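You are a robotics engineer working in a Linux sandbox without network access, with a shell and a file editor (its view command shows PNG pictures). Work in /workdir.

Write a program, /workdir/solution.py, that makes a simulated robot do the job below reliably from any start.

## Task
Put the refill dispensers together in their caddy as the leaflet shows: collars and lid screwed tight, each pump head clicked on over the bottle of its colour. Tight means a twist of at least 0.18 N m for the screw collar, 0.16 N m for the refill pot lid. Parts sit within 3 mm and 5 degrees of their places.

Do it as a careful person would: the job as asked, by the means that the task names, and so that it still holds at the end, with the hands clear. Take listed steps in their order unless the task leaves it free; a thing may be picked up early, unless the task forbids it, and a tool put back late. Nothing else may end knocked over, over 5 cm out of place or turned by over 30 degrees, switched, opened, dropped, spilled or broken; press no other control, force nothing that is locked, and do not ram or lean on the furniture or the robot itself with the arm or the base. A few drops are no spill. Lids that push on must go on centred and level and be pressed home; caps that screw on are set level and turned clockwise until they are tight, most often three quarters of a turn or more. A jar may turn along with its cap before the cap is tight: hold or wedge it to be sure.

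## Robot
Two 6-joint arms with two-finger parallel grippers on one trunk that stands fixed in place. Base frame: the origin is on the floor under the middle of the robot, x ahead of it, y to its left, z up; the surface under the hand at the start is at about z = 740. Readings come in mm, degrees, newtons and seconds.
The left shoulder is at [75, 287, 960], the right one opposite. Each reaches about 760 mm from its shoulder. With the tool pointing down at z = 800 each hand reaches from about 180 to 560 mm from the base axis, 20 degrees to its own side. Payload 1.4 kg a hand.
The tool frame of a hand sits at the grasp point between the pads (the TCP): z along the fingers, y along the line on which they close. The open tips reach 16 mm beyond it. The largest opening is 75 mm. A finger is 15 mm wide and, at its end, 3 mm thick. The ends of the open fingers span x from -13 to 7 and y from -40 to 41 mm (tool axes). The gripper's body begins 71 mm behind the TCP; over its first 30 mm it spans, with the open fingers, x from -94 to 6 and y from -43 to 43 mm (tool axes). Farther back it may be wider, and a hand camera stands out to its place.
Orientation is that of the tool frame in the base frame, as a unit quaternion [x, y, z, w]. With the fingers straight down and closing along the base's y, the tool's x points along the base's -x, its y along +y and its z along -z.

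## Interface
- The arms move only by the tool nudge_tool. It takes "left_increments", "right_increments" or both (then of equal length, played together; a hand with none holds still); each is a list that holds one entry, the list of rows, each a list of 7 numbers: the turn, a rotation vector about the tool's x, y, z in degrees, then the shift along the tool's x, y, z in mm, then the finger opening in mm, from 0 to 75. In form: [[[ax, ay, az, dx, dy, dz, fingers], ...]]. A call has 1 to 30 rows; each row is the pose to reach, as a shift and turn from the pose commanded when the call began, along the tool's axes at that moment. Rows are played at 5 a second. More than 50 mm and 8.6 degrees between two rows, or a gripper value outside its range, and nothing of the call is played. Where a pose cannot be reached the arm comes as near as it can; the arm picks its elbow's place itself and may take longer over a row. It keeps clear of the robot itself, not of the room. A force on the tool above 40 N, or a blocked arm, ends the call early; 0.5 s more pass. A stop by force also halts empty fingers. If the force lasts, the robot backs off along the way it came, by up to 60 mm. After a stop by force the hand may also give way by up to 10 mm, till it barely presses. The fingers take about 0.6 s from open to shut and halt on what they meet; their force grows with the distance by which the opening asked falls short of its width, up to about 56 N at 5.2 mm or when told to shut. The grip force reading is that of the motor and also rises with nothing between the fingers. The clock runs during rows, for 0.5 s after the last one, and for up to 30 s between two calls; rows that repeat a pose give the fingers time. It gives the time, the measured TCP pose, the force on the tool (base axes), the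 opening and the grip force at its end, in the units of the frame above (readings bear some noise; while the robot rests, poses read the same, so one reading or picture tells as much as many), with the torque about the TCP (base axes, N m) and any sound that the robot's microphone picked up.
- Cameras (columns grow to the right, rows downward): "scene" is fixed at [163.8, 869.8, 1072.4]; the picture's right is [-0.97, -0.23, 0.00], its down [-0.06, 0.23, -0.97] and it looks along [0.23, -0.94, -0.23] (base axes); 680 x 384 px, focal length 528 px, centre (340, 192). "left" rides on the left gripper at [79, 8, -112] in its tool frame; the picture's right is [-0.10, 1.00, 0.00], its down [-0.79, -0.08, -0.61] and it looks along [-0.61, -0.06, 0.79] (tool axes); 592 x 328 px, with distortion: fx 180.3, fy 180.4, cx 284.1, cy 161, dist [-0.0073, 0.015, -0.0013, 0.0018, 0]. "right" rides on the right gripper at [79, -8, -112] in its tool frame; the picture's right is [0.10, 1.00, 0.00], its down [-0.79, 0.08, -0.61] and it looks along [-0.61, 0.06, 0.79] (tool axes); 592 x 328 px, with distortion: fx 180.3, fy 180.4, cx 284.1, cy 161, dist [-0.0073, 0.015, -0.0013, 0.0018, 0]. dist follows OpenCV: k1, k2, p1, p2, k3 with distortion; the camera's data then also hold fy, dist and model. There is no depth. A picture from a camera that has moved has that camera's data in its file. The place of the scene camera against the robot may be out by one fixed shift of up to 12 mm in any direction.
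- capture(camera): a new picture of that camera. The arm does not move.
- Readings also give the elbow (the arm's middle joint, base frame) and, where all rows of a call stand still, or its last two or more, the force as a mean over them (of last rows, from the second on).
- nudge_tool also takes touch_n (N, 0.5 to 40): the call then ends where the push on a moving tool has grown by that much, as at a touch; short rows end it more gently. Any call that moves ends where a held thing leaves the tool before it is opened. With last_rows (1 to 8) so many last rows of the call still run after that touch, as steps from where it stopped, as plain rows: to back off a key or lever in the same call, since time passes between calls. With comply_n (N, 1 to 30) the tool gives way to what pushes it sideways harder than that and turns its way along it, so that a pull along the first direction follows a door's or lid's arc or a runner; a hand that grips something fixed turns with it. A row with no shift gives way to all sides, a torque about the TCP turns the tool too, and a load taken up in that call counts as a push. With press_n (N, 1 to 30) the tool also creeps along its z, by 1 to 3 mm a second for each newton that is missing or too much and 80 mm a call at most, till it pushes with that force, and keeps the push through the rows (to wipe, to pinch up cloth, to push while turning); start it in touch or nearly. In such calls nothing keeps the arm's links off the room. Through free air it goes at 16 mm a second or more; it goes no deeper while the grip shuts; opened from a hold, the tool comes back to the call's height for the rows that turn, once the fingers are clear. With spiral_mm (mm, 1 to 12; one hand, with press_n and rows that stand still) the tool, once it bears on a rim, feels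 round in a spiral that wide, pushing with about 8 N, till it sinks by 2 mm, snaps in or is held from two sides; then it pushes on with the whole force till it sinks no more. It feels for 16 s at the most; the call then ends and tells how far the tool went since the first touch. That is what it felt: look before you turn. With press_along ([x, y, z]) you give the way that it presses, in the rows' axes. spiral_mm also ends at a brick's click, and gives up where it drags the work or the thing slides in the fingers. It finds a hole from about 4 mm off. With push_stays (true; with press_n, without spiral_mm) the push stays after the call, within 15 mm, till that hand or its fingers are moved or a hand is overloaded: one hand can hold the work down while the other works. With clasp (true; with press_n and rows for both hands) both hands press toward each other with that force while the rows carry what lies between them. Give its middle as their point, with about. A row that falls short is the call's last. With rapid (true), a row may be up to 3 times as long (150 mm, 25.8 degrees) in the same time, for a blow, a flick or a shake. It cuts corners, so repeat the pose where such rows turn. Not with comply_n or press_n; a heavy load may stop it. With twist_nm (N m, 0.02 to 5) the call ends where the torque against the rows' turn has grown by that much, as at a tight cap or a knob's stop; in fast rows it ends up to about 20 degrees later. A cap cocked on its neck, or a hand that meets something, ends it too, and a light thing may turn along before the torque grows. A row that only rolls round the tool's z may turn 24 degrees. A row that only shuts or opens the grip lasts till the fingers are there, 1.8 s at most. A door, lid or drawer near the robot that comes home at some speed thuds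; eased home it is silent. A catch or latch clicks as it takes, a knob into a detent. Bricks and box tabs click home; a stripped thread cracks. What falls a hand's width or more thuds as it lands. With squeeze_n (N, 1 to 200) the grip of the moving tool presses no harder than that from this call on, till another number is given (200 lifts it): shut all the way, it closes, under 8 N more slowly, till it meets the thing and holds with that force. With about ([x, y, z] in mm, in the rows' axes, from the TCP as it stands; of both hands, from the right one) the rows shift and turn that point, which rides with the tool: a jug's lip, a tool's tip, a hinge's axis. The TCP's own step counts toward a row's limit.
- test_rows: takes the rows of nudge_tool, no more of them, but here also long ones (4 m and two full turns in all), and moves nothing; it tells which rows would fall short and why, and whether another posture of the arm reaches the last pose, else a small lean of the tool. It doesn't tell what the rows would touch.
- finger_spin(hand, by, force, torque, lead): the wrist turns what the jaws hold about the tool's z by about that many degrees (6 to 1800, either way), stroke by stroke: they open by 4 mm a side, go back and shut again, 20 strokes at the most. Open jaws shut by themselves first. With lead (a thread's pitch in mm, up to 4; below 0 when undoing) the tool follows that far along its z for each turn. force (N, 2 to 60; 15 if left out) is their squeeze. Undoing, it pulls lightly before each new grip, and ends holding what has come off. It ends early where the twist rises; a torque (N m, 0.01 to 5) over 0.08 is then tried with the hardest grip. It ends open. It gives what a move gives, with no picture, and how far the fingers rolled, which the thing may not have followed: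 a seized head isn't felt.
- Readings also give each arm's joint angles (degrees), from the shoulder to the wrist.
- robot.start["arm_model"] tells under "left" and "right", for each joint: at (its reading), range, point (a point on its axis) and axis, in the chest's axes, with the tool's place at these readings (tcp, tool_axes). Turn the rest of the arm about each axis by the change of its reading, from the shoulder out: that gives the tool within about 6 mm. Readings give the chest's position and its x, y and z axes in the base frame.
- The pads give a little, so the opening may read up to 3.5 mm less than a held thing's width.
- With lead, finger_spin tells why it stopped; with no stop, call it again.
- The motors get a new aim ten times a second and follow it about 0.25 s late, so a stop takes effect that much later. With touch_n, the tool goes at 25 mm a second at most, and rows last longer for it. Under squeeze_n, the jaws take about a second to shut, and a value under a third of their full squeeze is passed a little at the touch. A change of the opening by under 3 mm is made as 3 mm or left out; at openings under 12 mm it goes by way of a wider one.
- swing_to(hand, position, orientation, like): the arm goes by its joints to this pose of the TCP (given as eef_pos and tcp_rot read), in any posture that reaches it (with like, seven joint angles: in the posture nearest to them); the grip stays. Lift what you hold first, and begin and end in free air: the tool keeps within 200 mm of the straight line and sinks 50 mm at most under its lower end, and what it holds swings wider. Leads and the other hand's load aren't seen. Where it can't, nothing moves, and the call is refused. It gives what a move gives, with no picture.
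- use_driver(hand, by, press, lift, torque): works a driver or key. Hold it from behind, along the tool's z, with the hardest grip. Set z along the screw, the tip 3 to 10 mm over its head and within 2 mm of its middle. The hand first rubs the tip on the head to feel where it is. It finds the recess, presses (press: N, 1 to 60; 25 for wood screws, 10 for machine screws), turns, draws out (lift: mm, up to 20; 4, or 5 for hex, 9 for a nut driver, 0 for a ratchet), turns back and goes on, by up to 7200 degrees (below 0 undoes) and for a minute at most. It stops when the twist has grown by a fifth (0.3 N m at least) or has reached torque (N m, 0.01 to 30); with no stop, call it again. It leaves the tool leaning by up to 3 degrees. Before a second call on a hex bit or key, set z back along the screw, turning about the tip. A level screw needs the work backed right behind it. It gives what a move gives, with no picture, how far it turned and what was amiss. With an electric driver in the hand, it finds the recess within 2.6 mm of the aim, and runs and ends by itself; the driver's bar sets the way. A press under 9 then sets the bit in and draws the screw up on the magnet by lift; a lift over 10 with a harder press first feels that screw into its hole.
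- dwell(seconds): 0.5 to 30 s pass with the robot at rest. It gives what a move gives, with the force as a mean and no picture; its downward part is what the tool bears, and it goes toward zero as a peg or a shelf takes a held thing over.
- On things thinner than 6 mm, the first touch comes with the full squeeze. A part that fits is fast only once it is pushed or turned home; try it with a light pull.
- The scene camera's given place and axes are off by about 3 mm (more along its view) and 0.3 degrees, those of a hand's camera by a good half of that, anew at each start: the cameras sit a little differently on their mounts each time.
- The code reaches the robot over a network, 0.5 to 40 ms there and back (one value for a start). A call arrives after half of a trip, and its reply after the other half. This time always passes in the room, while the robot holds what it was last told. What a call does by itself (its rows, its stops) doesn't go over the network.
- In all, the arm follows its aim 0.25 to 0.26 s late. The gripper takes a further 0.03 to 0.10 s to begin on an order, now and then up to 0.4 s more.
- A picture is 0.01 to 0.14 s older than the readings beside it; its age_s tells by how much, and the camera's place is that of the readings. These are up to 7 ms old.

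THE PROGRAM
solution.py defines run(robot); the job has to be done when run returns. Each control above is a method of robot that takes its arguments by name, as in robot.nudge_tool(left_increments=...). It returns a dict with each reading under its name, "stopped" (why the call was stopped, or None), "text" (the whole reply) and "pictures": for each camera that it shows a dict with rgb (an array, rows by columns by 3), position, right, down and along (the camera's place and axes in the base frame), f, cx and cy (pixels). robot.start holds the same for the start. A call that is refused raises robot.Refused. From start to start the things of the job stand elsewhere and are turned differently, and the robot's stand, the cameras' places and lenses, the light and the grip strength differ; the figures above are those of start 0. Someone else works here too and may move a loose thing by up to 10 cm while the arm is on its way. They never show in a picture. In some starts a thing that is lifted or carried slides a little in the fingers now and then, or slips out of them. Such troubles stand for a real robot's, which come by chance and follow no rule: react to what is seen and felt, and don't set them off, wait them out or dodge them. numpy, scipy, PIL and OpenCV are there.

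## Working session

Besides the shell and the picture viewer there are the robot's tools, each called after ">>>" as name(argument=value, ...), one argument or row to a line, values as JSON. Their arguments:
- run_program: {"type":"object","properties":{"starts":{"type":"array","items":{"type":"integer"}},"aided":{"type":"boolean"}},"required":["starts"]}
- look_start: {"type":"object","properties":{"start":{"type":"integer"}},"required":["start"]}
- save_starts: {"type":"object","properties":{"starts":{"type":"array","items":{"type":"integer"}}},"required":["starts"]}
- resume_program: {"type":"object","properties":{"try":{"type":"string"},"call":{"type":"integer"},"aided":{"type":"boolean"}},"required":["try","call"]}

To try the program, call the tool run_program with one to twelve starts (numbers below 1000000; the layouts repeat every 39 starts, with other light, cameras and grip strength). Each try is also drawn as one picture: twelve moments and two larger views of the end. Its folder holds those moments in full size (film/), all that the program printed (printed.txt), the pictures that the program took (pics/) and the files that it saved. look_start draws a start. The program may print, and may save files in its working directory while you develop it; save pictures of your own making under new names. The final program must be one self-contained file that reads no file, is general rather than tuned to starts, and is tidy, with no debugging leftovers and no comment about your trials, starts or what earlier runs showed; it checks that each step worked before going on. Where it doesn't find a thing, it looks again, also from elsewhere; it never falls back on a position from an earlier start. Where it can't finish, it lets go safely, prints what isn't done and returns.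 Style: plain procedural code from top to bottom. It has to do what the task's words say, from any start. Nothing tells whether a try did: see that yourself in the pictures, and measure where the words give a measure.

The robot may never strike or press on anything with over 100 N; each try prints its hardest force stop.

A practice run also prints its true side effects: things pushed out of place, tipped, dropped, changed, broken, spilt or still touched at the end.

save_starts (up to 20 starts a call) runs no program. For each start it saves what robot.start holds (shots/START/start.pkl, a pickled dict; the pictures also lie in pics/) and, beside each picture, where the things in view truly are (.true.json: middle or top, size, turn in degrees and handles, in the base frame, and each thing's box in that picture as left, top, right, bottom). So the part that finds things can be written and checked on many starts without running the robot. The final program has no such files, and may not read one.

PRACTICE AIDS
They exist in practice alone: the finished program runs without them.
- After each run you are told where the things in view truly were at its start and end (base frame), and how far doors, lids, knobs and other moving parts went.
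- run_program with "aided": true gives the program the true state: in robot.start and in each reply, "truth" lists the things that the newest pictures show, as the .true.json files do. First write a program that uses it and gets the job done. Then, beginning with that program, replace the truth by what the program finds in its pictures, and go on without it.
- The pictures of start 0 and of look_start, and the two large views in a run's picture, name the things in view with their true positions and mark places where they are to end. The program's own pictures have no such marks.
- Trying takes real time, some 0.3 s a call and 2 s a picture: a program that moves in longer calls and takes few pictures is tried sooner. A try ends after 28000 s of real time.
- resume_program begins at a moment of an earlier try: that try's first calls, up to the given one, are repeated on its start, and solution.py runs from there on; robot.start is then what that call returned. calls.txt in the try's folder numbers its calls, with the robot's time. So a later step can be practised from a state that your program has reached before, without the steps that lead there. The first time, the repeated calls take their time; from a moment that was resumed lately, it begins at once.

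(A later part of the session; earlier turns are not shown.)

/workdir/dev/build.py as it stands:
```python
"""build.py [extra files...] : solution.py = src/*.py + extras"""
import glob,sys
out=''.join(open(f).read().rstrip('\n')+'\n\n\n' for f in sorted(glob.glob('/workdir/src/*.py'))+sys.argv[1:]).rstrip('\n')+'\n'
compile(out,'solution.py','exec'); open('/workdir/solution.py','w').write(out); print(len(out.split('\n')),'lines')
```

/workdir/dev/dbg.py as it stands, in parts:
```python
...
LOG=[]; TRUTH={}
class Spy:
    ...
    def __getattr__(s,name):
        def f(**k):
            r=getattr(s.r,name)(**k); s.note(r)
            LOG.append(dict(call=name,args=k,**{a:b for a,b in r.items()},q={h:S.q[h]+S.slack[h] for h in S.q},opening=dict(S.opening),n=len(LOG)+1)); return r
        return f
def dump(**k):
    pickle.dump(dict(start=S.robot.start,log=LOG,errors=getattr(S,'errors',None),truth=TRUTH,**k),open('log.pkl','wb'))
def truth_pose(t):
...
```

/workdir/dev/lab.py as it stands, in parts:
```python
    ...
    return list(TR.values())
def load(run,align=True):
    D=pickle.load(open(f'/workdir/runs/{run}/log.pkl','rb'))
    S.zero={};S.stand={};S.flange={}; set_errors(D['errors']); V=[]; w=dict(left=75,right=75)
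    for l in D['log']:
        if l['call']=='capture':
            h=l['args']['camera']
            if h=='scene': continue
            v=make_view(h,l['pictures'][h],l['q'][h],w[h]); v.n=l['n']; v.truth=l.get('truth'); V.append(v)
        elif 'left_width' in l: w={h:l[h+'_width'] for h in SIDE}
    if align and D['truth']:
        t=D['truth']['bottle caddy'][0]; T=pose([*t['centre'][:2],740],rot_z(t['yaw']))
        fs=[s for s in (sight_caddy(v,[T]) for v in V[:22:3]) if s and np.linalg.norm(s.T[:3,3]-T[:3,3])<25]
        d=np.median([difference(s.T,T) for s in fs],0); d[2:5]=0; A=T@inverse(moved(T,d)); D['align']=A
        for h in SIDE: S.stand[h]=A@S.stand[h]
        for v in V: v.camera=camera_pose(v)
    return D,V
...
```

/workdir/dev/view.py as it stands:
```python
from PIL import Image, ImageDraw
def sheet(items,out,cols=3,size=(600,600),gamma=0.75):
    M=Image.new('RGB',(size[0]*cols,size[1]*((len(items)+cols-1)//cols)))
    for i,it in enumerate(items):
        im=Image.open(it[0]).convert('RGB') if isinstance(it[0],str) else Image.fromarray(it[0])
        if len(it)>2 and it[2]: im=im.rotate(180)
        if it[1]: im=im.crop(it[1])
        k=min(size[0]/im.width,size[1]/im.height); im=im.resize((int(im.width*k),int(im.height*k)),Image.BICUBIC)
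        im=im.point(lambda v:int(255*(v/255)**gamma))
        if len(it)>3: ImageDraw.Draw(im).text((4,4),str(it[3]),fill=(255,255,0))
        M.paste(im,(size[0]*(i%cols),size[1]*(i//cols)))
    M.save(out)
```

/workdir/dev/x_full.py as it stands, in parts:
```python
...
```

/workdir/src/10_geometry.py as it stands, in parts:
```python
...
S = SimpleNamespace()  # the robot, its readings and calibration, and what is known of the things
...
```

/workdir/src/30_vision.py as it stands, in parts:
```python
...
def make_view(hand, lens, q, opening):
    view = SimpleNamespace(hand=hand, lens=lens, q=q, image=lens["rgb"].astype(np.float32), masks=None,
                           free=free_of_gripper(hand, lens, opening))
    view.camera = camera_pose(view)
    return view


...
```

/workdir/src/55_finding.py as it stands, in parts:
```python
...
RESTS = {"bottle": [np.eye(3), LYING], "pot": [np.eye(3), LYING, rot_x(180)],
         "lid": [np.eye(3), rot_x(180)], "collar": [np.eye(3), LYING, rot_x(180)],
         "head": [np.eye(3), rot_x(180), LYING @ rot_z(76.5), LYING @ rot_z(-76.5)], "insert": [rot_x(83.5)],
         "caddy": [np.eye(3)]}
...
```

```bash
    play(hand, filled(hand, [S.q[hand] + S.load[hand]] * 2, 8, 2))


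def hold_at(hand, T, tolerance=0.6):
    held = S.holding[hand].held
    settle(hand, T @ inverse(held), tolerance, held[:3, 3])


def set_down(hand, T, rest):
    """Puts the held thing on the table at pose T, from which it settles into the resting pose."""
    thing = S.holding[hand]
    T = resting(thing.kind, T[:3, :3], apply(rest, middle_of(thing.kind)))
    travel(hand, raised(T, 22) @ inverse(thing.held))
    check_load(hand)
    T = raised(T, sinking(T @ inverse(thing.held), width(hand) + 12))
    creep(hand, raised(T, 1) @ inverse(thing.held))
    bear(hand, T, 1 + WEIGHT[thing.kind])
    let_go(hand, 60)
    thing.T = rest


def fetch(thing, goals, seated):
    """Takes a thing up so that it can be put at one of the goals; where no grip does, it is moved on the table first."""
    for _ in range(4):
        locate_caddy() if thing is S.caddy else locate(thing)
        takes, puts = stances(thing, [(0, thing.T)], False), stances(thing, goals(), True, seated)
        plan = link(thing.kind, takes, puts)
        relay = plan_relay(thing, takes, puts) if plan.cost > 14 and takes else SimpleNamespace(total=np.inf)
        note(" plan", thing.kind, thing.colour, centre(thing), round(tilt_of(thing.T)), round(bearing(thing.T[:, 0])), len(takes), len(puts),
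             [(round(p.cost, 1), p.hand, p.take, p.put, p.goal[:3, 3]) for p in (plan, relay) if hasattr(p, "hand")], relay.total)
        if plan.cost < relay.total + 6:
            pick(thing, plan)
            return plan
        if relay.total == np.inf:
            break
        pick(thing, relay)
        set_down(relay.hand, relay.goal @ relay.turn, relay.goal)
    raise Mishap("no grip takes it there")


def put_aside(hand):
    """Puts the held thing on a free spot of the table, or an insert back into the rack."""
    thing = S.holding[hand]
    thing.T, room = held_pose(hand), room_map(thing)
    if thing.kind == "insert":
        places = [(0, T) for T in rack_places() if not [other for other in stack_at(T) if other is not thing]]
    else:
        rest = min(RESTS[thing.kind], key=lambda R: -R[2] @ thing.T[2, :3])
        places = [place for yaw in range(0, 360, 45) for place in free_places(thing, rot_z(yaw) @ rest, room, 3)]
    turns = [pose([0, 0, 0], rot_z(yaw)) for yaw in (range(0, 360, 30) if thing.kind == "insert" else (0,))]
    options = [(cost + stance_cost(hand, T @ turn @ inverse(thing.held), width(hand) + 12, RISE[thing.kind][1], things_of("rack") * (thing.kind == "insert")), T @ turn)
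               for cost, T in places for turn in turns]
    cost, T = min(options, key=lambda option: option[0], default=(np.inf, None))
    if cost == np.inf:
        raise Mishap("there is no place to put it")
    if thing.kind == "insert":
        travel(hand, raised(T, 92) @ inverse(thing.held))
        hold_at(hand, raised(T, 85))
        hold_at(hand, raised(T, 22))
        bear(hand, T, 1.5, (1, 3), 2)
        let_go(hand)
    else:
        set_down(hand, T, T)


def rack_places():
    return [things_of("rack")[0].T @ pose([along, 0, 10]) for along in RACK_HOLES]


def recover():
    """Gets the working hand empty and clear after a mishap."""
    hand = S.working
    thing = S.holding[hand]
    if thing is not None and width(hand) < 3:
        empty(hand)
        thing.T = resting(thing.kind, RESTS[thing.kind][0], centre(thing))
    relax(hand)
    if S.holding[hand] is None and S.opening[hand] == 0:
        set_fingers(hand, min(width(hand) + 12, 75))
    withdraw(hand, 50 if S.holding[hand] is None else RISE[thing.kind][1])
    if S.holding[hand] is not None:
        put_aside(hand)
E
cat > src/75_screwing.py <<'E'
# ---------------------------------------------------------------- screwing

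LEAD = 3.0
TIGHT = 0.29  # N m, well above what is asked for and well below what strips a thread


def stroke_range(hand, cap, pitch):
    """The longest run of grip yaws, in the cap's frame, over which the hand can turn it."""
    outward = bearing(cap.T[:3, 3] - shoulder(hand)) - bearing(cap.T[:, 0])
    runs = [[]]
    for yaw in outward + np.arange(-105, 106, 7.5):
        if stance_cost(hand, cap.T @ grip_pose(cap.kind, yaw, pitch), GRIP[cap.kind][0] + 11, 16, stack_at(cap.T)) < 2.5:
            runs[-1].append(yaw)
        else:
            runs.append([])
    run = max(runs, key=len) or [0]
    return run[0], run[-1]


def best_strokes(cap):
    """The hand and pitch that turn the cap farthest in one stroke, and the yaws at the stroke's ends."""
    options = [(hand, pitch, *stroke_range(hand, cap, pitch)) for hand in SIDE for pitch in (0, 8, 15, 22, 30)]
    hand, pitch, last, first = max(options, key=lambda o: min(o[3] - o[2], 150) - 1.5 * o[1] + 20 * (o[0] == S.working) - 200 * (o[3] - o[2] < 20))
    if first - last < 20:
        raise Mishap("no hand can turn it there")
    return hand, pitch, last, first


def arc(hand, cap, pitch, start, end, step, force=0.0):
    """The joints that take the hand round the cap's axis between two yaws, pushing down with a force."""
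    rows = []
    for yaw in np.linspace(start, end, int(abs(end - start) / step) + 2)[1:]:
        grip = grip_pose(cap.kind, yaw, pitch)
        q = joints_at(hand, raised(cap.T @ grip, 1.5))
        rows.append(q + torques(hand, q, -UP * force, inverse(grip)[:3, 3]) / STIFFNESS)
    return rows


def yaw_on(hand, cap, near):
    """The hand's yaw in the cap's frame."""
    return near + wrap(bearing((inverse(cap.T) @ tool(hand))[:, 1]) - 90 - near)


def twist_of(hand):
    """The clockwise twist with which the hand turns, without the joints' friction."""
    return S.reading[hand + "_ft_torque"][2] - 0.04


def tighten(hand, cap, pitch, yaw, last):
    """Turns on in small steps, pressing down so that the caddy stays; tells whether the cap got tight."""
    firm = 0
    while yaw - 4 > last - 8 and firm < 2:
        rows = arc(hand, cap, pitch, yaw, yaw - 3.6, 1.5, 7.0)
        play(hand, rows + rows[-1:])
        yaw = yaw_on(hand, cap, yaw)
        note("   tighten", round(yaw, 1), round(twist_of(hand), 2), S.reading[hand + "_ft_torque"])
        firm = firm + 1 if twist_of(hand) > TIGHT else 0
    return firm == 2


def screw(cap):
    """Turns a cap that sits on its neck clockwise, stroke by stroke, till it is tight."""
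    hand, pitch, last, first = best_strokes(cap)
    note("  strokes", hand, pitch, round(last), round(first))
    size, turn, tight = GRIP[cap.kind][0], 0.0, False
    travel(hand, raised(cap.T @ grip_pose(cap.kind, first, pitch), 30), size + 11)
    sight_pocket(look(hand), cap.seat[0])
    while not tight:
        if turn > 1400:
            raise Mishap("it turns without getting tight")
        settle(hand, raised(cap.T @ grip_pose(cap.kind, first, pitch), 1.5), 1.0, tries=3)
        shut_on(hand, size, 45)
        rows = arc(hand, cap, pitch, first, last, 7 if turn < 400 else 4, 2.5)
        stopped = play(hand, rows + rows[-1:], twist_nm=0.15)
        yaw = yaw_on(hand, cap, (first + last) / 2)
        note("  stroke", round(turn + first - yaw), stopped, round(twist_of(hand), 2), difference(tool(hand), cap.T @ grip_pose(cap.kind, yaw, pitch))[:3], width(hand))
        if stopped or twist_of(hand) > 0.15:
            tight = tighten(hand, cap, pitch, yaw, last)
            yaw = yaw_on(hand, cap, yaw)
        turn += first - yaw
        height = max(cap.seat[1] - LEAD * (first - yaw) / 360, HOME[cap.kind])
        cap.T, cap.seat = raised(cap.T, height - cap.seat[1]), (cap.seat[0], height)
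        relax(hand)
        set_fingers(hand, size + 11)
        if not tight:
            play(hand, arc(hand, cap, pitch, yaw, first, 8))
    withdraw(hand, 45)
E
cat > src/80_job.py <<'E'
# ---------------------------------------------------------------- the job

COLOURS = ("green", "blue", "pink", "gold")  # of the jars, pocket by pocket
# Heights of a part's foot over the pocket's floor: where it may catch, where it comes to rest, and where it ends.
CATCH = {"bottle": 22, "pot": 22, "insert": 32, "collar": 95, "lid": 56, "head": 122.5}
REST = {"bottle": 0, "pot": 0, "insert": 14, "collar": 88, "lid": 50, "head": 119}
HOME = {"bottle": 0, "pot": 0, "insert": 14, "collar": 82, "lid": 45, "head": 114}
# The heights from which it is looked at on its way down.
HOVER = {"bottle": (47, 27), "pot": (47, 27), "insert": (114, 38), "collar": (138, 112), "lid": (78, 62), "head": (147, 129)}


def parts_in(pocket):
    return [thing for thing in S.things if thing.seat is not None and thing.seat[0] == pocket]


def sight_pocket(view, pocket):
    """Measures where the caddy and the jar in a pocket stand; gives the pose of that jar's foot or of the pocket."""
    if not refit(S.caddy, [view], standing(S.caddy, 3)):
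        raise Mishap("the caddy is not where it was")
    follow_caddy()
    axis = seat_at(pocket, 0)
    for jar in parts_in(pocket):
        if jar.kind in ("bottle", "pot") and refit(jar, [view], standing(jar, 1)):
            axis[:2, 3] = jar.T[:2, 3]
    for part in parts_in(pocket):
        part.T = raised(axis, part.seat[1])
    return axis


def height_of(hand):
    return held_pose(hand)[2, 3] - TABLE - POCKET_FLOOR


def bring_over(thing, pocket):
    """Fetches a part and holds it just over its place; gives the hand and the part's pose at height zero."""
    kind = thing.kind
    plan = fetch(thing, lambda: [(0, seat_at(pocket, REST[kind]))], True)
    hand, base = plan.hand, seat_at(pocket, 0) @ plan.turn
    travel(hand, raised(base, HOVER[kind][0]) @ inverse(thing.held))
    base = sight_pocket(check_load(hand), pocket) @ plan.turn
    if kind in ("insert", "collar"):
        hold_at(hand, raised(base, HOVER[kind][0] - 12), 1.2)
    hold_at(hand, raised(base, HOVER[kind][1]), 1.2)
    base = sight_pocket(check_load(hand, kind != "insert"), pocket) @ plan.turn
    hold_at(hand, raised(base, CATCH[kind] + 3))
    note("  hover", difference(held_pose(hand), base))
    return hand, base


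def feel_in(hand, base, force):
    """Lowers the held part, circling where it catches, till it rests in its place."""
    kind = S.holding[hand].kind
    catch, rest = CATCH[kind], REST[kind]
    through = catch - min(3.5, (catch - rest) / 2)
    bear(hand, raised(base, catch - 2), force - 1.5)
    note("  touch", difference(held_pose(hand), base))
    for radii in ((0.5, 2.5), (2.5, 4.5), (4.5, 7)):
        if height_of(hand) > through:
            bear(hand, raised(base, catch), force, radii, 3)
            note("  wiggle", difference(held_pose(hand), base))
    if height_of(hand) > through:
        raise Mishap("it does not go in")
    for _ in range(6):
        height = height_of(hand)
        bear(hand, pose([*held_pose(hand)[:2, 3], base[2, 3] + max(height - 6, rest)], base[:3, :3]), force - 0.5, (1, 1), 1)
        note("  down", difference(held_pose(hand), base))
        if height_of(hand) > height - 1 or height_of(hand) < rest + 1:
            break
    if height_of(hand) > rest + 6:
        raise Mishap("it sticks on the way in")


def check_seat(thing, height):
    """Looks whether a part sits at this height in its pocket."""
    pocket = thing.seat[0]
    thing.seat = pocket, height
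    sight_pocket(look(S.working), pocket)
    spread = [0.5, 0.5, 3, 1, 1, standing(thing, 2)[5]]
    seen = refit(thing, [look(S.working)], spread)
    note("  seat", seen, difference(thing.T, seat_at(pocket, height)))
    follow_caddy()


def place_caddy():
    """Stands the caddy where both hands can work on it."""
    caddy = S.caddy
    if not S.front_known:
        locate_caddy()
        find_front()
        S.front_known = True
    plan = fetch(caddy, caddy_places, False)
    set_down(plan.hand, plan.goal, plan.goal)
    locate_caddy()


def put_in(thing, pocket):
    """Puts a jar into its pocket, an insert into its bottle or a cap on its neck."""
    hand, base = bring_over(thing, pocket)
    feel_in(hand, base, {"bottle": 4.5, "pot": 4.5, "insert": 2.5}.get(thing.kind, 3.5))
    let_go(hand, 55 if thing.kind == "bottle" else 40)
    thing.seat = pocket, REST[thing.kind]
    check_seat(thing, REST[thing.kind])


def screw_on(cap, pocket):
    if cap.seat is None:
        put_in(cap, pocket)
    screw(cap)
    check_seat(cap, HOME[cap.kind])


def click_on(head, pocket):
    """Sets a head on its stem and presses till it snaps."""
    hand, base = bring_over(head, pocket)
    bear(hand, raised(base, CATCH["head"] - 2), 1.5)
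    note("  touch", difference(held_pose(hand), base))
    for radii in ((0.5, 2.5), (2.5, 4.5)):
        if height_of(hand) > REST["head"] + 1:
            bear(hand, raised(base, CATCH["head"] - 2), 2.5, radii, 3)
            note("  wiggle", difference(held_pose(hand), base))
    for force in (8, 13, 17, 21):
        bear(hand, pose([*held_pose(hand)[:2, 3], base[2, 3] + REST["head"]], base[:3, :3]), force)
        note("  press", force, difference(held_pose(hand), base), "snap" in S.reading["text"])
        if "snap" in S.reading["text"]:
            break
    else:
        raise Mishap("it does not click on")
    relax(hand)
    let_go(hand, 40)
    head.seat = pocket, HOME["head"]
    check_seat(head, HOME["head"])


def next_of(kind, colour=None):
    """A part of this kind that is not yet in the caddy; one whose place is known comes first."""
    loose = [thing for thing in S.things if thing.kind == kind and colour in (None, thing.colour) and thing.seat is None]
    return min(loose, key=lambda thing: np.inf if thing.T is None else thing.T[0, 3])


def look_round():
    """Calibrates the arms and finds the furniture and the parts."""
    views, T = learn_the_arms()
    learn_wood(views)
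    S.caddy, S.front_known = new_thing("caddy", T), False
    find_furniture(views)
    for T in rack_places():
        new_thing("insert", T, "white")
    for kind, colour in ([("bottle", colour) for colour in COLOURS[:3]] + [(kind, "gold") for kind in ("pot", "lid") + 3 * ("collar",)]
                         + [("head", colour) for colour in COLOURS[:3]]):
        find(new_thing(kind, None, colour), views)


def achieve(what, step, *arguments):
    """Tries a step till it has worked; tells whether it has."""
    note("STEP", what)
    for _ in range(5):
        try:
            step(*arguments)
            return True
        except Mishap as mishap:
            print(f"{what}: {mishap}")
        for _ in range(2):
            try:
                recover()
                break
            except Mishap as mishap:
                print(f"{what}, getting clear: {mishap}")
    return False


def run(robot):
    begin(robot)
    look_round()
    steps = [(f"the {COLOURS[pocket]} {kind} into its pocket", put_in, kind, COLOURS[pocket], pocket)
             for kind, pocket in (("pot", 3), ("bottle", 0), ("bottle", 1), ("bottle", 2))]
    steps += [(f"an insert into the {COLOURS[pocket]} bottle", put_in, "insert", None, pocket) for pocket in range(3)]
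    steps += [(f"a collar on the {COLOURS[pocket]} bottle", screw_on, "collar", None, pocket) for pocket in range(3)]
    steps += [(f"the {COLOURS[pocket]} head on its bottle", click_on, "head", COLOURS[pocket], pocket) for pocket in range(3)]
    steps += [("the lid on the pot", screw_on, "lid", None, 3)]
    left = [what for what, *_ in steps]
    if achieve("the caddy to a handy place", place_caddy):
        for what, step, kind, colour, pocket in steps:
            if not achieve(what, step, next_of(kind, colour), pocket):
                break
            left.remove(what)
    travel(S.working, parking_pose(S.working))
    print("Not done: " + "; ".join(left) if left else "All done.")
E
cat > dev/x_full.py <<'E'
import builtins, traceback
_lines=[]
def print(*w):
    s=f'[{len(LOG)}] '+' '.join(str(x) for x in w).replace('np.float64','').replace('array','')
    open('full.txt','a').write(s+'\n')
    if not str(w[0]).startswith((' ','STEP','calib','==')): builtins.print(s[:200])
def note(*w):
    if w[0]=='STEP': checkpoint(w[1])
    print(*w)
    if w[0] in('  refit','  load','  shut','  seat') and LOG[-1].get('truth'):
        pass
_run=run
def run(robot):
    try: _run(Spy(robot))
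    except Exception: print('CRASH',traceback.format_exc()[-900:]); builtins.print(traceback.format_exc()[-700:])
    finally: dump(things=S.things)
E
sed -i "s/print('== checkpoint',n,tag)/print('== checkpoint',n,tag,round(time.process_time()))/" dev/dbg.py
python3 dev/build.py dev/dbg.py dev/x_full.py
cat > tmp/p.py <<'E'
exec(open('/workdir/dev/lab.py').read()); exec(open('/workdir/dev/world.py').read())
def note(*w): pass
for n in sys.argv[1:]:
    D,V=load3(f'022_start{n}'); learn_wood(V); S.things=[]; S.working=None; S.caddy=new_thing('caddy',D['caddy']); find_furniture(V)
    w=share_maps(V,('wood',),744)[0]; print(n,'front',(w[:45:2,np.abs(YS)<300]>.7).mean(1).round(1))
    for T in rack_places(): print(against(new_thing('insert',T,'white'),D['truth']))
    for k,c in [('bottle',c) for c in('green','blue','pink')]+[('pot','gold'),('lid','gold')]+[('collar','gold')]*3+[('head',c) for c in('green','blue','pink')]: find(new_thing(k,None,c),V)
    def show(th,goals,seated):
        t0=time.time(); takes,puts=stances(th,[(0,th.T)],False),stances(th,goals,True,seated); p=link(th.kind,takes,puts); t1=time.time()
        r=plan_relay(th,takes,puts) if p.cost>14 and takes else SimpleNamespace(total=np.inf); t2=time.time()
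        v=viewpoint(centre(th),190+np.linalg.norm(extent(th.kind)[1]),[th])
        print(' ',th.kind,th.colour,centre(th).round(),len(takes),len(puts),*[f'{q.cost:.1f} {q.hand[0]} {q.take[0]},{q.take[1]} {q.put[0]},{q.put[1]} {q.goal[:2,3].round()} t{tilt_of(q.goal):.0f}' for q in (p,r) if hasattr(q,'hand')],f'tot {r.total:.1f} view {v[0]:.1f} {v[1]} time {t1-t0:.1f} {t2-t1:.1f} {time.time()-t2:.1f}')
    G=caddy_places(); show(S.caddy,G,False); S.caddy.T=G[0][1]; print(G[0][0],G[0][1][:2,3],bearing(G[0][1][:,0]))
    for k,c,p in [('pot',None,3)]+[(k,COLOURS[p] if k in('bottle','head') else None,p) for k in('bottle','insert','collar','head') for p in range(3)]+[('lid',None,3)]:
        th=next_of(k,c); show(th,[(0,seat_at(p,REST[k]))],True); th.seat=(p,HOME[k]); follow_caddy()
        if k in('lid','collar'): print('    ',best_strokes(th))
E
export OMP_NUM_THREADS=1 OPENBLAS_NUM_THREADS=1; (python3 tmp/p.py 17 > tmp/o1 2>&1 & python3 tmp/p.py 15 > tmp/o2 2>&1; wait; cat tmp/o1 tmp/o2)
```

```text
1944 lines
17 front [0.  0.  0.  0.  0.  0.  0.  0.  0.  0.  0.  0.  0.  0.  0.  0.  0.  0.3 1.  1.  1.  1.  1. ]
[ 2.03 -0.1   0.73 -0.    0.01]
[ 2.93 -0.1   0.73 -0.    0.01]
[ 3.83 -0.09  0.73 -0.    0.01]
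  caddy None [445. -93. 755.] 8 9 1.4 r 90,7.5 90,7.5 [405. -75.] t0 tot 4.4 view 0.5 right time 0.1 0.5 0.0
2.3364353330801473 [315.   0.] 100.0
  pot gold [615. 146. 768.] 3 10 5.0 l 0,37.5 0,37.5 [420. 375.] t0 tot 9.3 view 0.8 left time 0.1 0.8 0.0
  bottle green [508. 137. 795.] 7 50 1.1 l 180,7.5 270,7.5 [331. -92.] t0 tot inf view 0.5 left time 0.1 0.0 0.0
  bottle blue [506. 267. 795.] 29 41 2.1 l 0,15.0 180,15.0 [320. -31.] t0 tot inf view 0.5 left time 0.1 0.0 0.0
  bottle pink [499. 191. 795.] 28 32 2.2 l 270,15.0 180,15.0 [310.  31.] t0 tot inf view 0.5 left time 0.1 0.0 0.0
  insert white [ 532. -285.  813.] 64 200 1.4 r 90,22.5 270,22.5 [331. -92.] t0 tot inf view 3.0 right time 0.5 0.0 0.1
  insert white [ 533. -355.  813.] 62 217 1.4 r 75,22.5 270,22.5 [320. -31.] t0 tot inf view 3.0 right time 0.7 0.0 0.1
  insert white [ 534. -425.  813.] 55 217 1.5 r 75,22.5 285,22.5 [310.  31.] t0 tot inf view 3.0 right time 0.8 0.0 0.0
  collar gold [ 463. -426.  756.] 105 270 0.5 r 285,0.0 270,0.0 [331. -92.] t0 tot inf view 0.6 right time 0.9 0.0 0.0
     ('right', 0, np.float64(-167.45311838507604), np.float64(42.546881614923954))
  collar gold [ 595. -486.  748.] 4 278 2.4 r 300,22.5 270,22.5 [320. -31.] t0 tot inf view 2.2 right time 1.0 0.0 0.0
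     ('left', 0, np.float64(-256.7697821417793), np.float64(-46.769782141779274))
  collar gold [ 613. -375.  748.] 8 280 2.1 r 345,22.5 285,22.5 [310.  31.] t0 tot inf view 1.3 right time 0.9 0.0 0.0
     ('left', 0, np.float64(-252.19037912766194), np.float64(-42.19037912766194))
  head green [ 445. -376.  757.] 48 61 1.3 r 278,15.0 278,15.0 [331. -92.] t0 tot inf view 0.5 right time 0.2 0.0 0.0
  head blue [ 399. -419.  757.] 62 70 3.7 r 65,-15.0 65,-15.0 [320. -31.] t0 tot inf view 0.5 right time 0.2 0.0 0.0
  head pink [ 384. -332.  757.] 94 73 1.3 r 262,7.5 262,7.5 [310.  31.] t0 tot inf view 0.5 right time 0.2 0.0 0.0
  lid gold [411. 168. 756.] 172 149 1.6 l 315,0.0 315,0.0 [299.  92.] t0 tot inf view 0.5 left time 1.2 0.0 0.0
     ('right', 0, np.float64(-56.38133293668961), np.float64(56.11866706331039))
15 front [0.  0.  0.  0.2 0.  0.  0.  0.  0.  0.2 1.  1.  1.  1.  1.  1.  1.  1.  1.  1.  1.  1.  1. ]
[ 1.59 -0.17  0.55 -0.    0.  ]
[ 1.86 -0.17  0.55 -0.    0.  ]
[ 2.13 -0.17  0.55 -0.    0.  ]
  caddy None [401.  36. 755.] 12 10 1.7 l 270,7.5 270,7.5 [315.  15.] t0 tot inf view 0.5 right time 0.1 0.0 0.0
0.9633595849102553 [315.  15.] 90.0
  pot gold [340. 326. 776.] 24 11 4.1 l 0,0.0 270,0.0 [315. 108.] t0 tot inf view 0.5 left time 0.1 0.0 0.0
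  bottle green [354. 243. 795.] 39 35 0.4 l 180,0.0 270,0.0 [315. -78.] t0 tot inf view 0.5 left time 0.1 0.0 0.0
  bottle blue [459. 367. 795.] 36 31 2.2 l 0,15.0 180,15.0 [315. -16.] t0 tot inf view 0.5 left time 0.1 0.0 0.0
  bottle pink [571. 339. 787.] 21 28 2.3 l 0,15.0 180,15.0 [315.  46.] t0 tot inf view 0.5 left time 0.1 0.0 0.0
  insert white [ 482. -185.  813.] 120 224 0.7 r 105,15.0 270,15.0 [315. -78.] t0 tot inf view 3.0 right time 0.7 0.0 0.1
  insert white [ 482. -255.  813.] 131 242 0.7 r 90,7.5 285,7.5 [315. -16.] t0 tot inf view 3.0 right time 1.0 0.0 0.1
  insert white [ 482. -325.  813.] 139 240 0.8 r 90,15.0 285,15.0 [315.  46.] t0 tot inf view 3.0 right time 0.9 0.0 0.1
  collar gold [ 341. -349.  756.] 179 283 0.1 r 330,0.0 270,0.0 [315. -78.] t0 tot inf view 0.5 right time 1.0 0.0 0.0
     ('left', 0, np.float64(-250.99627258088742), np.float64(-40.99627258088742))
  collar gold [ 430. -248.  756.] 42 284 4.7 r 0,30.0 285,30.0 [315. -16.] t0 tot inf view 0.8 right time 1.3 0.0 0.0
     ('left', 0, np.float64(-246.09778797118082), np.float64(-36.09778797118082))
  collar gold [ 431. -174.  756.] 35 290 3.1 r 120,-7.5 255,-7.5 [315.  46.] t0 tot inf view 0.8 right time 1.3 0.0 0.0
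     ('left', 0, np.float64(-239.88743476267865), np.float64(-29.88743476267865))
  head green [ 395. -342.  757.] 56 65 0.7 r 278,7.5 278,7.5 [315. -78.] t0 tot inf view 0.5 right time 0.2 0.0 0.0
  head blue [ 569. -348.  749.] 15 66 4.1 r 65,7.5 65,7.5 [315. -16.] t0 tot inf view 0.5 right time 0.3 0.0 0.0
  head pink [ 376. -179.  757.] 39 69 2.1 r 65,7.5 65,7.5 [315.  46.] t0 tot inf view 0.5 right time 0.4 0.0 0.0
  lid gold [401. 321. 756.] 189 153 1.3 l 0,0.0 315,0.0 [315. 108.] t0 tot inf view 0.5 left time 0.9 0.0 0.0
     ('right', 0, np.float64(-54.5053832080835), np.float64(57.9946167919165))
```

```bash
cd /workdir; ls runs/022_start0 runs/022_start0/pics | head -24; head -8 runs/022_start0/calls.txt; du -sh runs; df -h . | tail -1; free -m; python3 - <<'E'
import pickle,numpy as np
from PIL import Image
D=pickle.load(open('/workdir/runs/022_start0/log.pkl','rb'))
l=[l for l in D['log'] if l['call']=='capture'][0]; print(l['n'],l.keys(),l['pictures']['left'].keys())
import glob; f=sorted(glob.glob('/workdir/runs/022_start0/pics/*left.png'))[1]; print(f,np.abs(np.array(Image.open(f)).astype(int)-l['pictures']['left']['rgb']).max())
print(l['truth'][0])
E
```

```text
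runs/022_start0:
calls.txt
film
film.png
log.pkl
pics
printed.txt
solution.py

runs/022_start0/pics:
000_left.json
000_left.png
000_right.json
000_right.png
000_scene.json
000_scene.png
005_left.json
005_left.png
007_left.json
007_left.png
010_left.json
010_left.png
012_left.json
012_left.png
1 3.4 s nudge_tool
2 5.5 s nudge_tool
3 7.2 s nudge_tool
4 7.2 s capture
5 9.6 s nudge_tool
6 9.6 s capture
7 12.3 s nudge_tool
8 12.4 s capture
1.1G	runs
/dev/vda        252G  3.2G   79G   4% /
               total        used        free      shared  buff/cache   available
Mem:            3984         347        3537          13         322        3637
Swap:              0           0           0
4 dict_keys(['call', 'args', 'stopped', 'text', 'taken', 'truth', 'pictures', 'q', 'opening', 'n']) dict_keys(['position', 'right', 'down', 'along', 'f', 'cx', 'cy', 'fy', 'dist', 'model', 'age_s', 'rgb'])
/workdir/runs/022_start0/pics/005_left.png 0
{'name': 'bottle caddy', 'centre': [355.0, 92.0, 755.0], 'size': [256.0, 76.0, 30.0], 'yaw': 122.0, 'tilt': 0, 'foot_top_z': [740.0, 770.0]}
```

```bash
cd /workdir; python3 - <<'E'
def sub(f,a,b,n=1):
    s=open(f).read(); assert a in s,(f,a); open(f,'w').write(s.replace(a,b,n))
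sub('dev/dbg.py',"LOG.append(dict(call=name,args=k,**{a:b for a,b in r.items()},","LOG.append(dict(call=name,args=k,**{a:({c:{u:v for u,v in p.items() if u!='rgb'} for c,p in b.items()} if a=='pictures' else b) for a,b in r.items()},things=[(t.number,t.kind,t.colour,None if t.T is None else t.T.copy(),t.held,t.seat) for t in S.things if t.kind in RESTS] if name=='capture' else None,")
sub('dev/dbg.py',"start=S.robot.start,log=LOG","start={k:v for k,v in S.robot.start.items() if k!='pictures'},log=LOG")
sub('dev/lab.py',"""            v=make_view(h,l['pictures'][h],l['q'][h],w[h]); v.n=l['n']; v.truth=l.get('truth'); V.append(v)""","""            if only and l['n'] not in only: continue
            if 'rgb' not in l['pictures'][h]: l['pictures'][h]['rgb']=np.array(Image.open(f"/workdir/runs/{run}/pics/{l['n']+1:03d}_{h}.png").convert('RGB'))
            v=make_view(h,l['pictures'][h],l['q'][h],w[h]); v.n=l['n']; v.truth=l.get('truth'); v.things=l.get('things'); V.append(v)""")
sub('dev/lab.py',"def load(run,align=True):","def load(run,align=True,only=None):")
E
cat > dev/sh.py <<'E'
"""sh.py run first last [cols] [crop] [k]: contact sheet of a run's hand pictures (numbers are call numbers)"""
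import sys,glob; sys.path.insert(0,'/workdir/dev')
from view import *
run=sys.argv[1]; a=int(sys.argv[2]); b=int(sys.argv[3])
cols=int(sys.argv[4]) if len(sys.argv)>4 else 3; crop=eval(sys.argv[5]) if len(sys.argv)>5 else (108,0,508,328); k=float(sys.argv[6]) if len(sys.argv)>6 else 1.2
fs=sorted((int(f.split('/')[-1].split('_')[0])-1,f) for f in glob.glob(f'/workdir/runs/{run}/pics/*.png'))
it=[(f,crop,True,n) for n,f in fs if a<=n<=b]
sheet(it,'/workdir/tmp/a.png',cols,(int((crop[2]-crop[0])*k),int((crop[3]-crop[1])*k)),.8); print([i[3] for i in it])
E
python3 dev/build.py dev/dbg.py dev/x_full.py
```

```text
1944 lines
```

>>> run_program(
  starts=[0,1,3,9,10,20],
  aided=true,
)

```text
start 0: the program ran to its end; ended at 656 s after 358 calls; force stops 1, the hardest at 40 N; side effects: none; picture: runs/023_start0/film.png
truly, at the start (base frame, mm): bottle caddy middle [355.0, 92.0, 755.0], turned 122.0 degrees; cleanser dispenser middle [424.0, 272.0, 796.0], turned -136.0 degrees; pump insert middle [412.0, -140.0, 812.0], turned -86.0 degrees; toner dispenser middle [410.0, 415.0, 795.0], turned -90.0 degrees; pump insert middle [417.0, -210.0, 812.0], turned -86.0 degrees; lotion dispenser middle [518.0, 269.0, 787.0], turned -94.0 degrees; pump insert middle [421.0, -279.0, 812.0], turned -86.0 degrees; refill pot middle [299.0, 331.0, 776.0], turned -112.0 degrees; screw collar middle [342.0, -145.0, 756.0], turned -86.0 degrees; pump head middle [351.0, -293.0, 757.0], turned -136.0 degrees; screw collar middle [526.0, -304.0, 748.0], turned -88.0 degrees; pump head middle [347.0, -232.0, 757.0], turned 159.0 degrees; screw collar middle [513.0, -156.0, 748.0], turned -93.0 degrees; pump head middle [246.0, -131.0, 757.0], turned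 -86.0 degrees; refill pot lid middle [430.0, 351.0, 756.0], turned -168.0 degrees; pump board middle [352.0, -214.0, 789.0], turned -86.0 degrees
truly, at the end (base frame, mm): bottle caddy middle [447.0, 155.0, 778.0], turned 113.0 degrees; cleanser dispenser middle [523.0, 86.0, 775.0], turned -66.0 degrees; pump insert middle [551.0, 145.0, 748.0], turned -59.0 degrees; toner dispenser middle [498.0, 142.0, 780.0], turned -159.0 degrees; pump insert middle [565.0, -97.0, 812.0], turned -99.0 degrees; lotion dispenser middle [472.0, 200.0, 776.0], turned 24.0 degrees; pump insert middle [613.0, -147.0, 812.0], turned -36.0 degrees; refill pot middle [431.0, 249.0, 777.0], turned -66.0 degrees; screw collar middle [467.0, -104.0, 756.0], turned -46.0 degrees; pump head middle [566.0, -199.0, 757.0], turned -98.0 degrees; screw collar middle [647.0, -288.0, 748.0], turned -67.0 degrees; pump head middle [526.0, -161.0, 757.0], turned -163.0 degrees; screw collar middle [626.0, -54.0, 748.0], turned 168.0 degrees; pump head middle [386.0, -151.0, 757.0], turned -46.0 degrees; refill pot lid middle [436.0, 398.0, 756.0], turned -167.0 degrees; bottle board middle [371.0, 396.0, 745.0], turned -89.0 degrees
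[219] an insert into the green bottle: the arm has stopped: stopped in row 24 (right hand): the force on the tool passed its limit at 40 N (the readings are from after the stop); the commanded pose is
[236] an insert into the green bottle, getting clear: the arm has stopped: out of reach
[271] an insert into the green bottle: it is not to be seen
[299] an insert into the green bottle: it is not to be seen
[327] an insert into the green bottle: it is not to be seen
[355] an insert into the green bottle: it is not to be seen
[358] Not done: an insert into the green bottle; an insert into the blue bottle; an insert into the pink bottle; a collar on the green bottle; a collar on the blue bottle; a collar on the pink bottle;

start 1: the program ran to its end; ended at 1422 s after 784 calls; force stops 0; side effects: none; picture: runs/023_start1/film.png
truly, at the start (base frame, mm): bottle caddy middle [431.0, 27.0, 755.0], turned -43.0 degrees; cleanser dispenser middle [597.0, 172.0, 787.0], turned -46.0 degrees; pump insert middle [522.0, -178.0, 812.0], turned -91.0 degrees; toner dispenser middle [503.0, 345.0, 795.0], turned -12.0 degrees; pump insert middle [521.0, -248.0, 812.0], turned -91.0 degrees; lotion dispenser middle [627.0, 336.0, 787.0], turned 25.0 degrees; pump insert middle [521.0, -318.0, 812.0], turned -91.0 degrees; refill pot middle [511.0, 270.0, 776.0], turned 66.0 degrees; screw collar middle [470.0, -167.0, 756.0], turned -64.0 degrees; pump head middle [444.0, -244.0, 757.0], turned -36.0 degrees; screw collar middle [620.0, -348.0, 748.0], turned 56.0 degrees; pump head middle [380.0, -299.0, 757.0], turned -101.0 degrees; screw collar middle [608.0, -213.0, 748.0], turned -77.0 degrees; pump head middle [409.0, -153.0, 757.0],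 turned -100.0 degrees; refill pot lid middle [431.0, 300.0, 756.0], turned -47.0 degrees; bottle board middle [465.0, 300.0, 745.0], turned -90.0 degrees
truly, at the end (base frame, mm): bottle caddy middle [317.0, 25.0, 755.0], turned 90.0 degrees; cleanser dispenser middle [317.0, -68.0, 795.0], turned -91.0 degrees; pump insert middle [317.0, 56.0, 816.0], turned -74.0 degrees; toner dispenser middle [317.0, -6.0, 795.0], turned -90.0 degrees; pump insert middle [317.0, -6.0, 816.0], turned -91.0 degrees; lotion dispenser middle [316.0, 56.0, 795.0], turned -91.0 degrees; pump insert middle [318.0, -68.0, 816.0], turned -74.0 degrees; refill pot middle [316.0, 118.0, 776.0], turned 89.0 degrees; screw collar middle [317.0, -68.0, 838.0], turned 154.0 degrees; pump head middle [327.0, -68.0, 871.0], turned 89.0 degrees; screw collar middle [316.0, 56.0, 838.0], turned 31.0 degrees; pump head middle [325.0, -5.0, 871.0], turned 96.0 degrees; screw collar middle [317.0, -6.0, 838.0], turned -11.0 degrees; pump head middle [325.0, 57.0, 871.0], turned 93.0 degrees; refill pot lid middle [316.0, 118.0, 801.0], turned 170.0 degrees; pump board middle [457.0, -247.0, 789.0], turned -91.0 degrees
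[784] All done.

start 3: the program ran to its end; ended at 789 s after 415 calls; force stops 0; side effects: none; picture: runs/023_start3/film.png
truly, at the start (base frame, mm): bottle caddy middle [406.0, 44.0, 755.0], turned 10.0 degrees; cleanser dispenser middle [505.0, 281.0, 795.0], turned 166.0 degrees; pump insert middle [480.0, -135.0, 812.0], turned -90.0 degrees; toner dispenser middle [437.0, 420.0, 795.0], turned -109.0 degrees; pump insert middle [480.0, -205.0, 812.0], turned -90.0 degrees; lotion dispenser middle [478.0, 357.0, 795.0], turned -80.0 degrees; pump insert middle [480.0, -275.0, 812.0], turned -90.0 degrees; refill pot middle [383.0, 381.0, 776.0], turned -80.0 degrees; screw collar middle [410.0, -135.0, 756.0], turned -90.0 degrees; pump head middle [531.0, -217.0, 749.0], turned -94.0 degrees; screw collar middle [567.0, -296.0, 748.0], turned 175.0 degrees; pump head middle [338.0, -210.0, 757.0], turned -162.0 degrees; screw collar middle [397.0, -297.0, 756.0], turned 79.0 degrees; pump head middle [303.0, -91.0, 749.0], turned 82.0 degrees; refill pot lid middle [412.0, 321.0, 756.0], turned -107.0 degrees; bottle board middle [434.0, 349.0, 745.0], turned -80.0 degrees
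truly, at the end (base frame, mm): bottle caddy middle [307.0, 81.0, 755.0], turned 91.0 degrees; cleanser dispenser middle [309.0, -12.0, 795.0], turned -179.0 degrees; pump insert middle [473.0, -136.0, 812.0], turned -69.0 degrees; toner dispenser middle [307.0, 50.0, 795.0], turned 91.0 degrees; pump insert middle [307.0, 49.0, 816.0], turned -90.0 degrees; lotion dispenser middle [306.0, 112.0, 795.0], turned -179.0 degrees; pump insert middle [309.0, -14.0, 816.0], turned -74.0 degrees; refill pot middle [306.0, 174.0, 776.0], turned 1.0 degrees; screw collar middle [404.0, -136.0, 756.0], turned -89.0 degrees; pump head middle [530.0, -217.0, 749.0], turned -94.0 degrees; screw collar middle [567.0, -296.0, 748.0], turned 175.0 degrees; pump head middle [333.0, -212.0, 757.0], turned -161.0 degrees; screw collar middle [394.0, -299.0, 756.0], turned 80.0 degrees; pump head middle [298.0, -93.0, 749.0], turned 79.0 degrees; refill pot lid middle [412.0, 321.0, 756.0], turned -107.0 degrees; bottle board middle [434.0, 349.0, 745.0], turned -80.0 degrees
[276] an insert into the pink bottle: the caddy is not where it was
[328] an insert into the pink bottle: it is not to be seen
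[356] an insert into the pink bottle: it is not to be seen
[384] an insert into the pink bottle: it is not to be seen
[412] an insert into the pink bottle: it is not to be seen
[415] Not done: an insert into the pink bottle; a collar on the green bottle; a collar on the blue bottle; a collar on the pink bottle; the green head on its bottle; the blue head on its bottle; the p

start 9: the program ran to its end; ended at 1630 s after 916 calls; force stops 0; side effects: none; picture: runs/023_start9/film.png
truly, at the start (base frame, mm): bottle caddy middle [361.0, -5.0, 755.0], turned -5.0 degrees; cleanser dispenser middle [369.0, 214.0, 795.0], turned 65.0 degrees; pump insert middle [432.0, -190.0, 812.0], turned -95.0 degrees; toner dispenser middle [367.0, 353.0, 795.0], turned -178.0 degrees; pump insert middle [427.0, -260.0, 812.0], turned -95.0 degrees; lotion dispenser middle [290.0, 241.0, 795.0], turned -79.0 degrees; pump insert middle [421.0, -329.0, 812.0], turned -95.0 degrees; refill pot middle [504.0, 175.0, 768.0], turned 159.0 degrees; screw collar middle [327.0, -187.0, 756.0], turned 5.0 degrees; pump head middle [304.0, -277.0, 757.0], turned -96.0 degrees; screw collar middle [523.0, -325.0, 748.0], turned -6.0 degrees; pump head middle [380.0, -270.0, 757.0], turned 74.0 degrees; screw collar middle [351.0, -324.0, 756.0], turned -95.0 degrees; pump head middle [272.0, -203.0, 757.0], turned -58.0 degrees; refill pot lid middle [495.0, 311.0, 748.0], turned 94.0 degrees; pump board middle [362.0, -254.0, 789.0], turned -95.0 degrees
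truly, at the end (base frame, mm): bottle caddy middle [308.0, 29.0, 755.0], turned 89.0 degrees; cleanser dispenser middle [306.0, -63.0, 795.0], turned 89.0 degrees; pump insert middle [309.0, 61.0, 816.0], turned -79.0 degrees; toner dispenser middle [308.0, -1.0, 795.0], turned 89.0 degrees; pump insert middle [308.0, -1.0, 816.0], turned -87.0 degrees; lotion dispenser middle [309.0, 60.0, 795.0], turned -92.0 degrees; pump insert middle [307.0, -63.0, 816.0], turned -76.0 degrees; refill pot middle [310.0, 122.0, 776.0], turned 87.0 degrees; screw collar middle [306.0, -63.0, 838.0], turned -69.0 degrees; pump head middle [315.0, -64.0, 871.0], turned 87.0 degrees; screw collar middle [309.0, 60.0, 838.0], turned 0.0 degrees; pump head middle [316.0, -1.0, 871.0], turned 89.0 degrees; screw collar middle [308.0, -1.0, 838.0], turned -45.0 degrees; pump head middle [317.0, 60.0, 871.0], turned 86.0 degrees; refill pot lid middle [310.0, 122.0, 801.0], turned -42.0 degrees; bottle board middle [349.0, 289.0, 745.0], turned -89.0 degrees
[402] a collar on the blue bottle: it does not go in
[501] a collar on the pink bottle: it is not where it was
[616] the green head on its bottle: it does not click on
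[655] the green head on its bottle: it does not click on
[732] the blue head on its bottle: it does not click on
[916] All done.

start 10: the program ran to its end; ended at 1318 s after 669 calls; force stops 1, the hardest at 42 N; side effects: none; picture: runs/023_start10/film.png
truly, at the start (base frame, mm): bottle caddy middle [464.0, -113.0, 755.0], turned 14.0 degrees; cleanser dispenser middle [508.0, 120.0, 795.0], turned -94.0 degrees; pump insert middle [530.0, -285.0, 812.0], turned -90.0 degrees; toner dispenser middle [510.0, 265.0, 795.0], turned -90.0 degrees; pump insert middle [530.0, -355.0, 812.0], turned -90.0 degrees; lotion dispenser middle [614.0, 145.0, 787.0], turned 1.0 degrees; pump insert middle [530.0, -425.0, 812.0], turned -90.0 degrees; refill pot middle [420.0, 240.0, 776.0], turned -90.0 degrees; screw collar middle [460.0, -285.0, 756.0], turned -90.0 degrees; pump head middle [381.0, -356.0, 757.0], turned -145.0 degrees; screw collar middle [460.0, -355.0, 756.0], turned -90.0 degrees; pump head middle [463.0, -406.0, 757.0], turned 23.0 degrees; screw collar middle [619.0, -371.0, 748.0], turned 129.0 degrees; pump head middle [375.0, -283.0, 757.0], turned 172.0 degrees; refill pot lid middle [420.0, 160.0, 756.0], turned -90.0 degrees; pump board middle [465.0, -355.0, 789.0], turned -90.0 degrees
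truly, at the end (base frame, mm): bottle caddy middle [537.0, 32.0, 755.0], turned -4.0 degrees; cleanser dispenser middle [444.0, 38.0, 795.0], turned 176.0 degrees; pump insert middle [552.0, -170.0, 760.0], turned -170.0 degrees; toner dispenser middle [484.0, -145.0, 760.0], turned -81.0 degrees; pump insert middle [487.0, -166.0, 760.0], turned -171.0 degrees; lotion dispenser middle [548.0, -149.0, 760.0], turned -170.0 degrees; pump insert middle [444.0, 38.0, 816.0], turned -169.0 degrees; refill pot middle [612.0, -149.0, 760.0], turned 102.0 degrees; screw collar middle [491.0, -188.0, 760.0], turned -171.0 degrees; pump head middle [364.0, -207.0, 747.0], turned 32.0 degrees; screw collar middle [444.0, 38.0, 838.0], turned -116.0 degrees; pump head middle [450.0, -391.0, 757.0], turned 21.0 degrees; screw collar middle [555.0, -191.0, 760.0], turned -170.0 degrees; pump head middle [356.0, -287.0, 757.0], turned -163.0 degrees; refill pot lid middle [420.0, 160.0, 756.0], turned -90.0 degrees; pump board middle [453.0, -341.0, 789.0], turned -91.0 degrees
[577] the green head on its bottle: the arm has stopped: out of reach
[598] the green head on its bottle: the arm has stopped: stopped in row 4 (right hand): the force on the tool passed its limit at 42 N (the readings are from after the stop); the commanded pose is now
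[619] the green head on its bottle: the caddy is not where it was
[646] the green head on its bottle: the arm has stopped: out of reach
[666] the green head on its bottle: it is not where it was
[669] Not done: the green head on its bottle; the blue head on its bottle; the pink head on its bottle; the lid on the pot

start 20: the program ran to its end; ended at 1437 s after 784 calls; force stops 0; side effects: none; picture: runs/023_start20/film.png
truly, at the start (base frame, mm): bottle caddy middle [359.0, 68.0, 755.0], turned -24.0 degrees; cleanser dispenser middle [409.0, 249.0, 795.0], turned -89.0 degrees; pump insert middle [430.0, -185.0, 812.0], turned -90.0 degrees; toner dispenser middle [357.0, 377.0, 795.0], turned -131.0 degrees; pump insert middle [430.0, -255.0, 812.0], turned -90.0 degrees; lotion dispenser middle [520.0, 339.0, 787.0], turned 140.0 degrees; pump insert middle [430.0, -325.0, 812.0], turned -90.0 degrees; refill pot middle [491.0, 214.0, 768.0], turned 163.0 degrees; screw collar middle [360.0, -185.0, 756.0], turned -90.0 degrees; pump head middle [297.0, -255.0, 757.0], turned -90.0 degrees; screw collar middle [378.0, -243.0, 756.0], turned 60.0 degrees; pump head middle [334.0, -326.0, 757.0], turned -152.0 degrees; screw collar middle [524.0, -249.0, 748.0], turned -7.0 degrees; pump head middle [297.0, -185.0, 757.0], turned -90.0 degrees; refill pot lid middle [341.0, 303.0, 756.0], turned 176.0 degrees; pump board middle [365.0, -255.0, 789.0], turned -90.0 degrees
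truly, at the end (base frame, mm): bottle caddy middle [319.0, 25.0, 755.0], turned 91.0 degrees; cleanser dispenser middle [321.0, -69.0, 795.0], turned -90.0 degrees; pump insert middle [318.0, 56.0, 816.0], turned -88.0 degrees; toner dispenser middle [319.0, -6.0, 795.0], turned 90.0 degrees; pump insert middle [319.0, -6.0, 816.0], turned -95.0 degrees; lotion dispenser middle [318.0, 55.0, 795.0], turned 90.0 degrees; pump insert middle [320.0, -69.0, 816.0], turned -87.0 degrees; refill pot middle [317.0, 118.0, 776.0], turned 90.0 degrees; screw collar middle [321.0, -69.0, 838.0], turned -174.0 degrees; pump head middle [329.0, -69.0, 871.0], turned 90.0 degrees; screw collar middle [319.0, -6.0, 838.0], turned -108.0 degrees; pump head middle [328.0, -6.0, 871.0], turned 90.0 degrees; screw collar middle [318.0, 55.0, 838.0], turned -14.0 degrees; pump head middle [327.0, 56.0, 871.0], turned 90.0 degrees; refill pot lid middle [317.0, 118.0, 801.0], turned 35.0 degrees; pump board middle [366.0, -254.0, 789.0], turned -90.0 degrees
[209] the pink bottle into its pocket: it does not go in
[784] All done.
```

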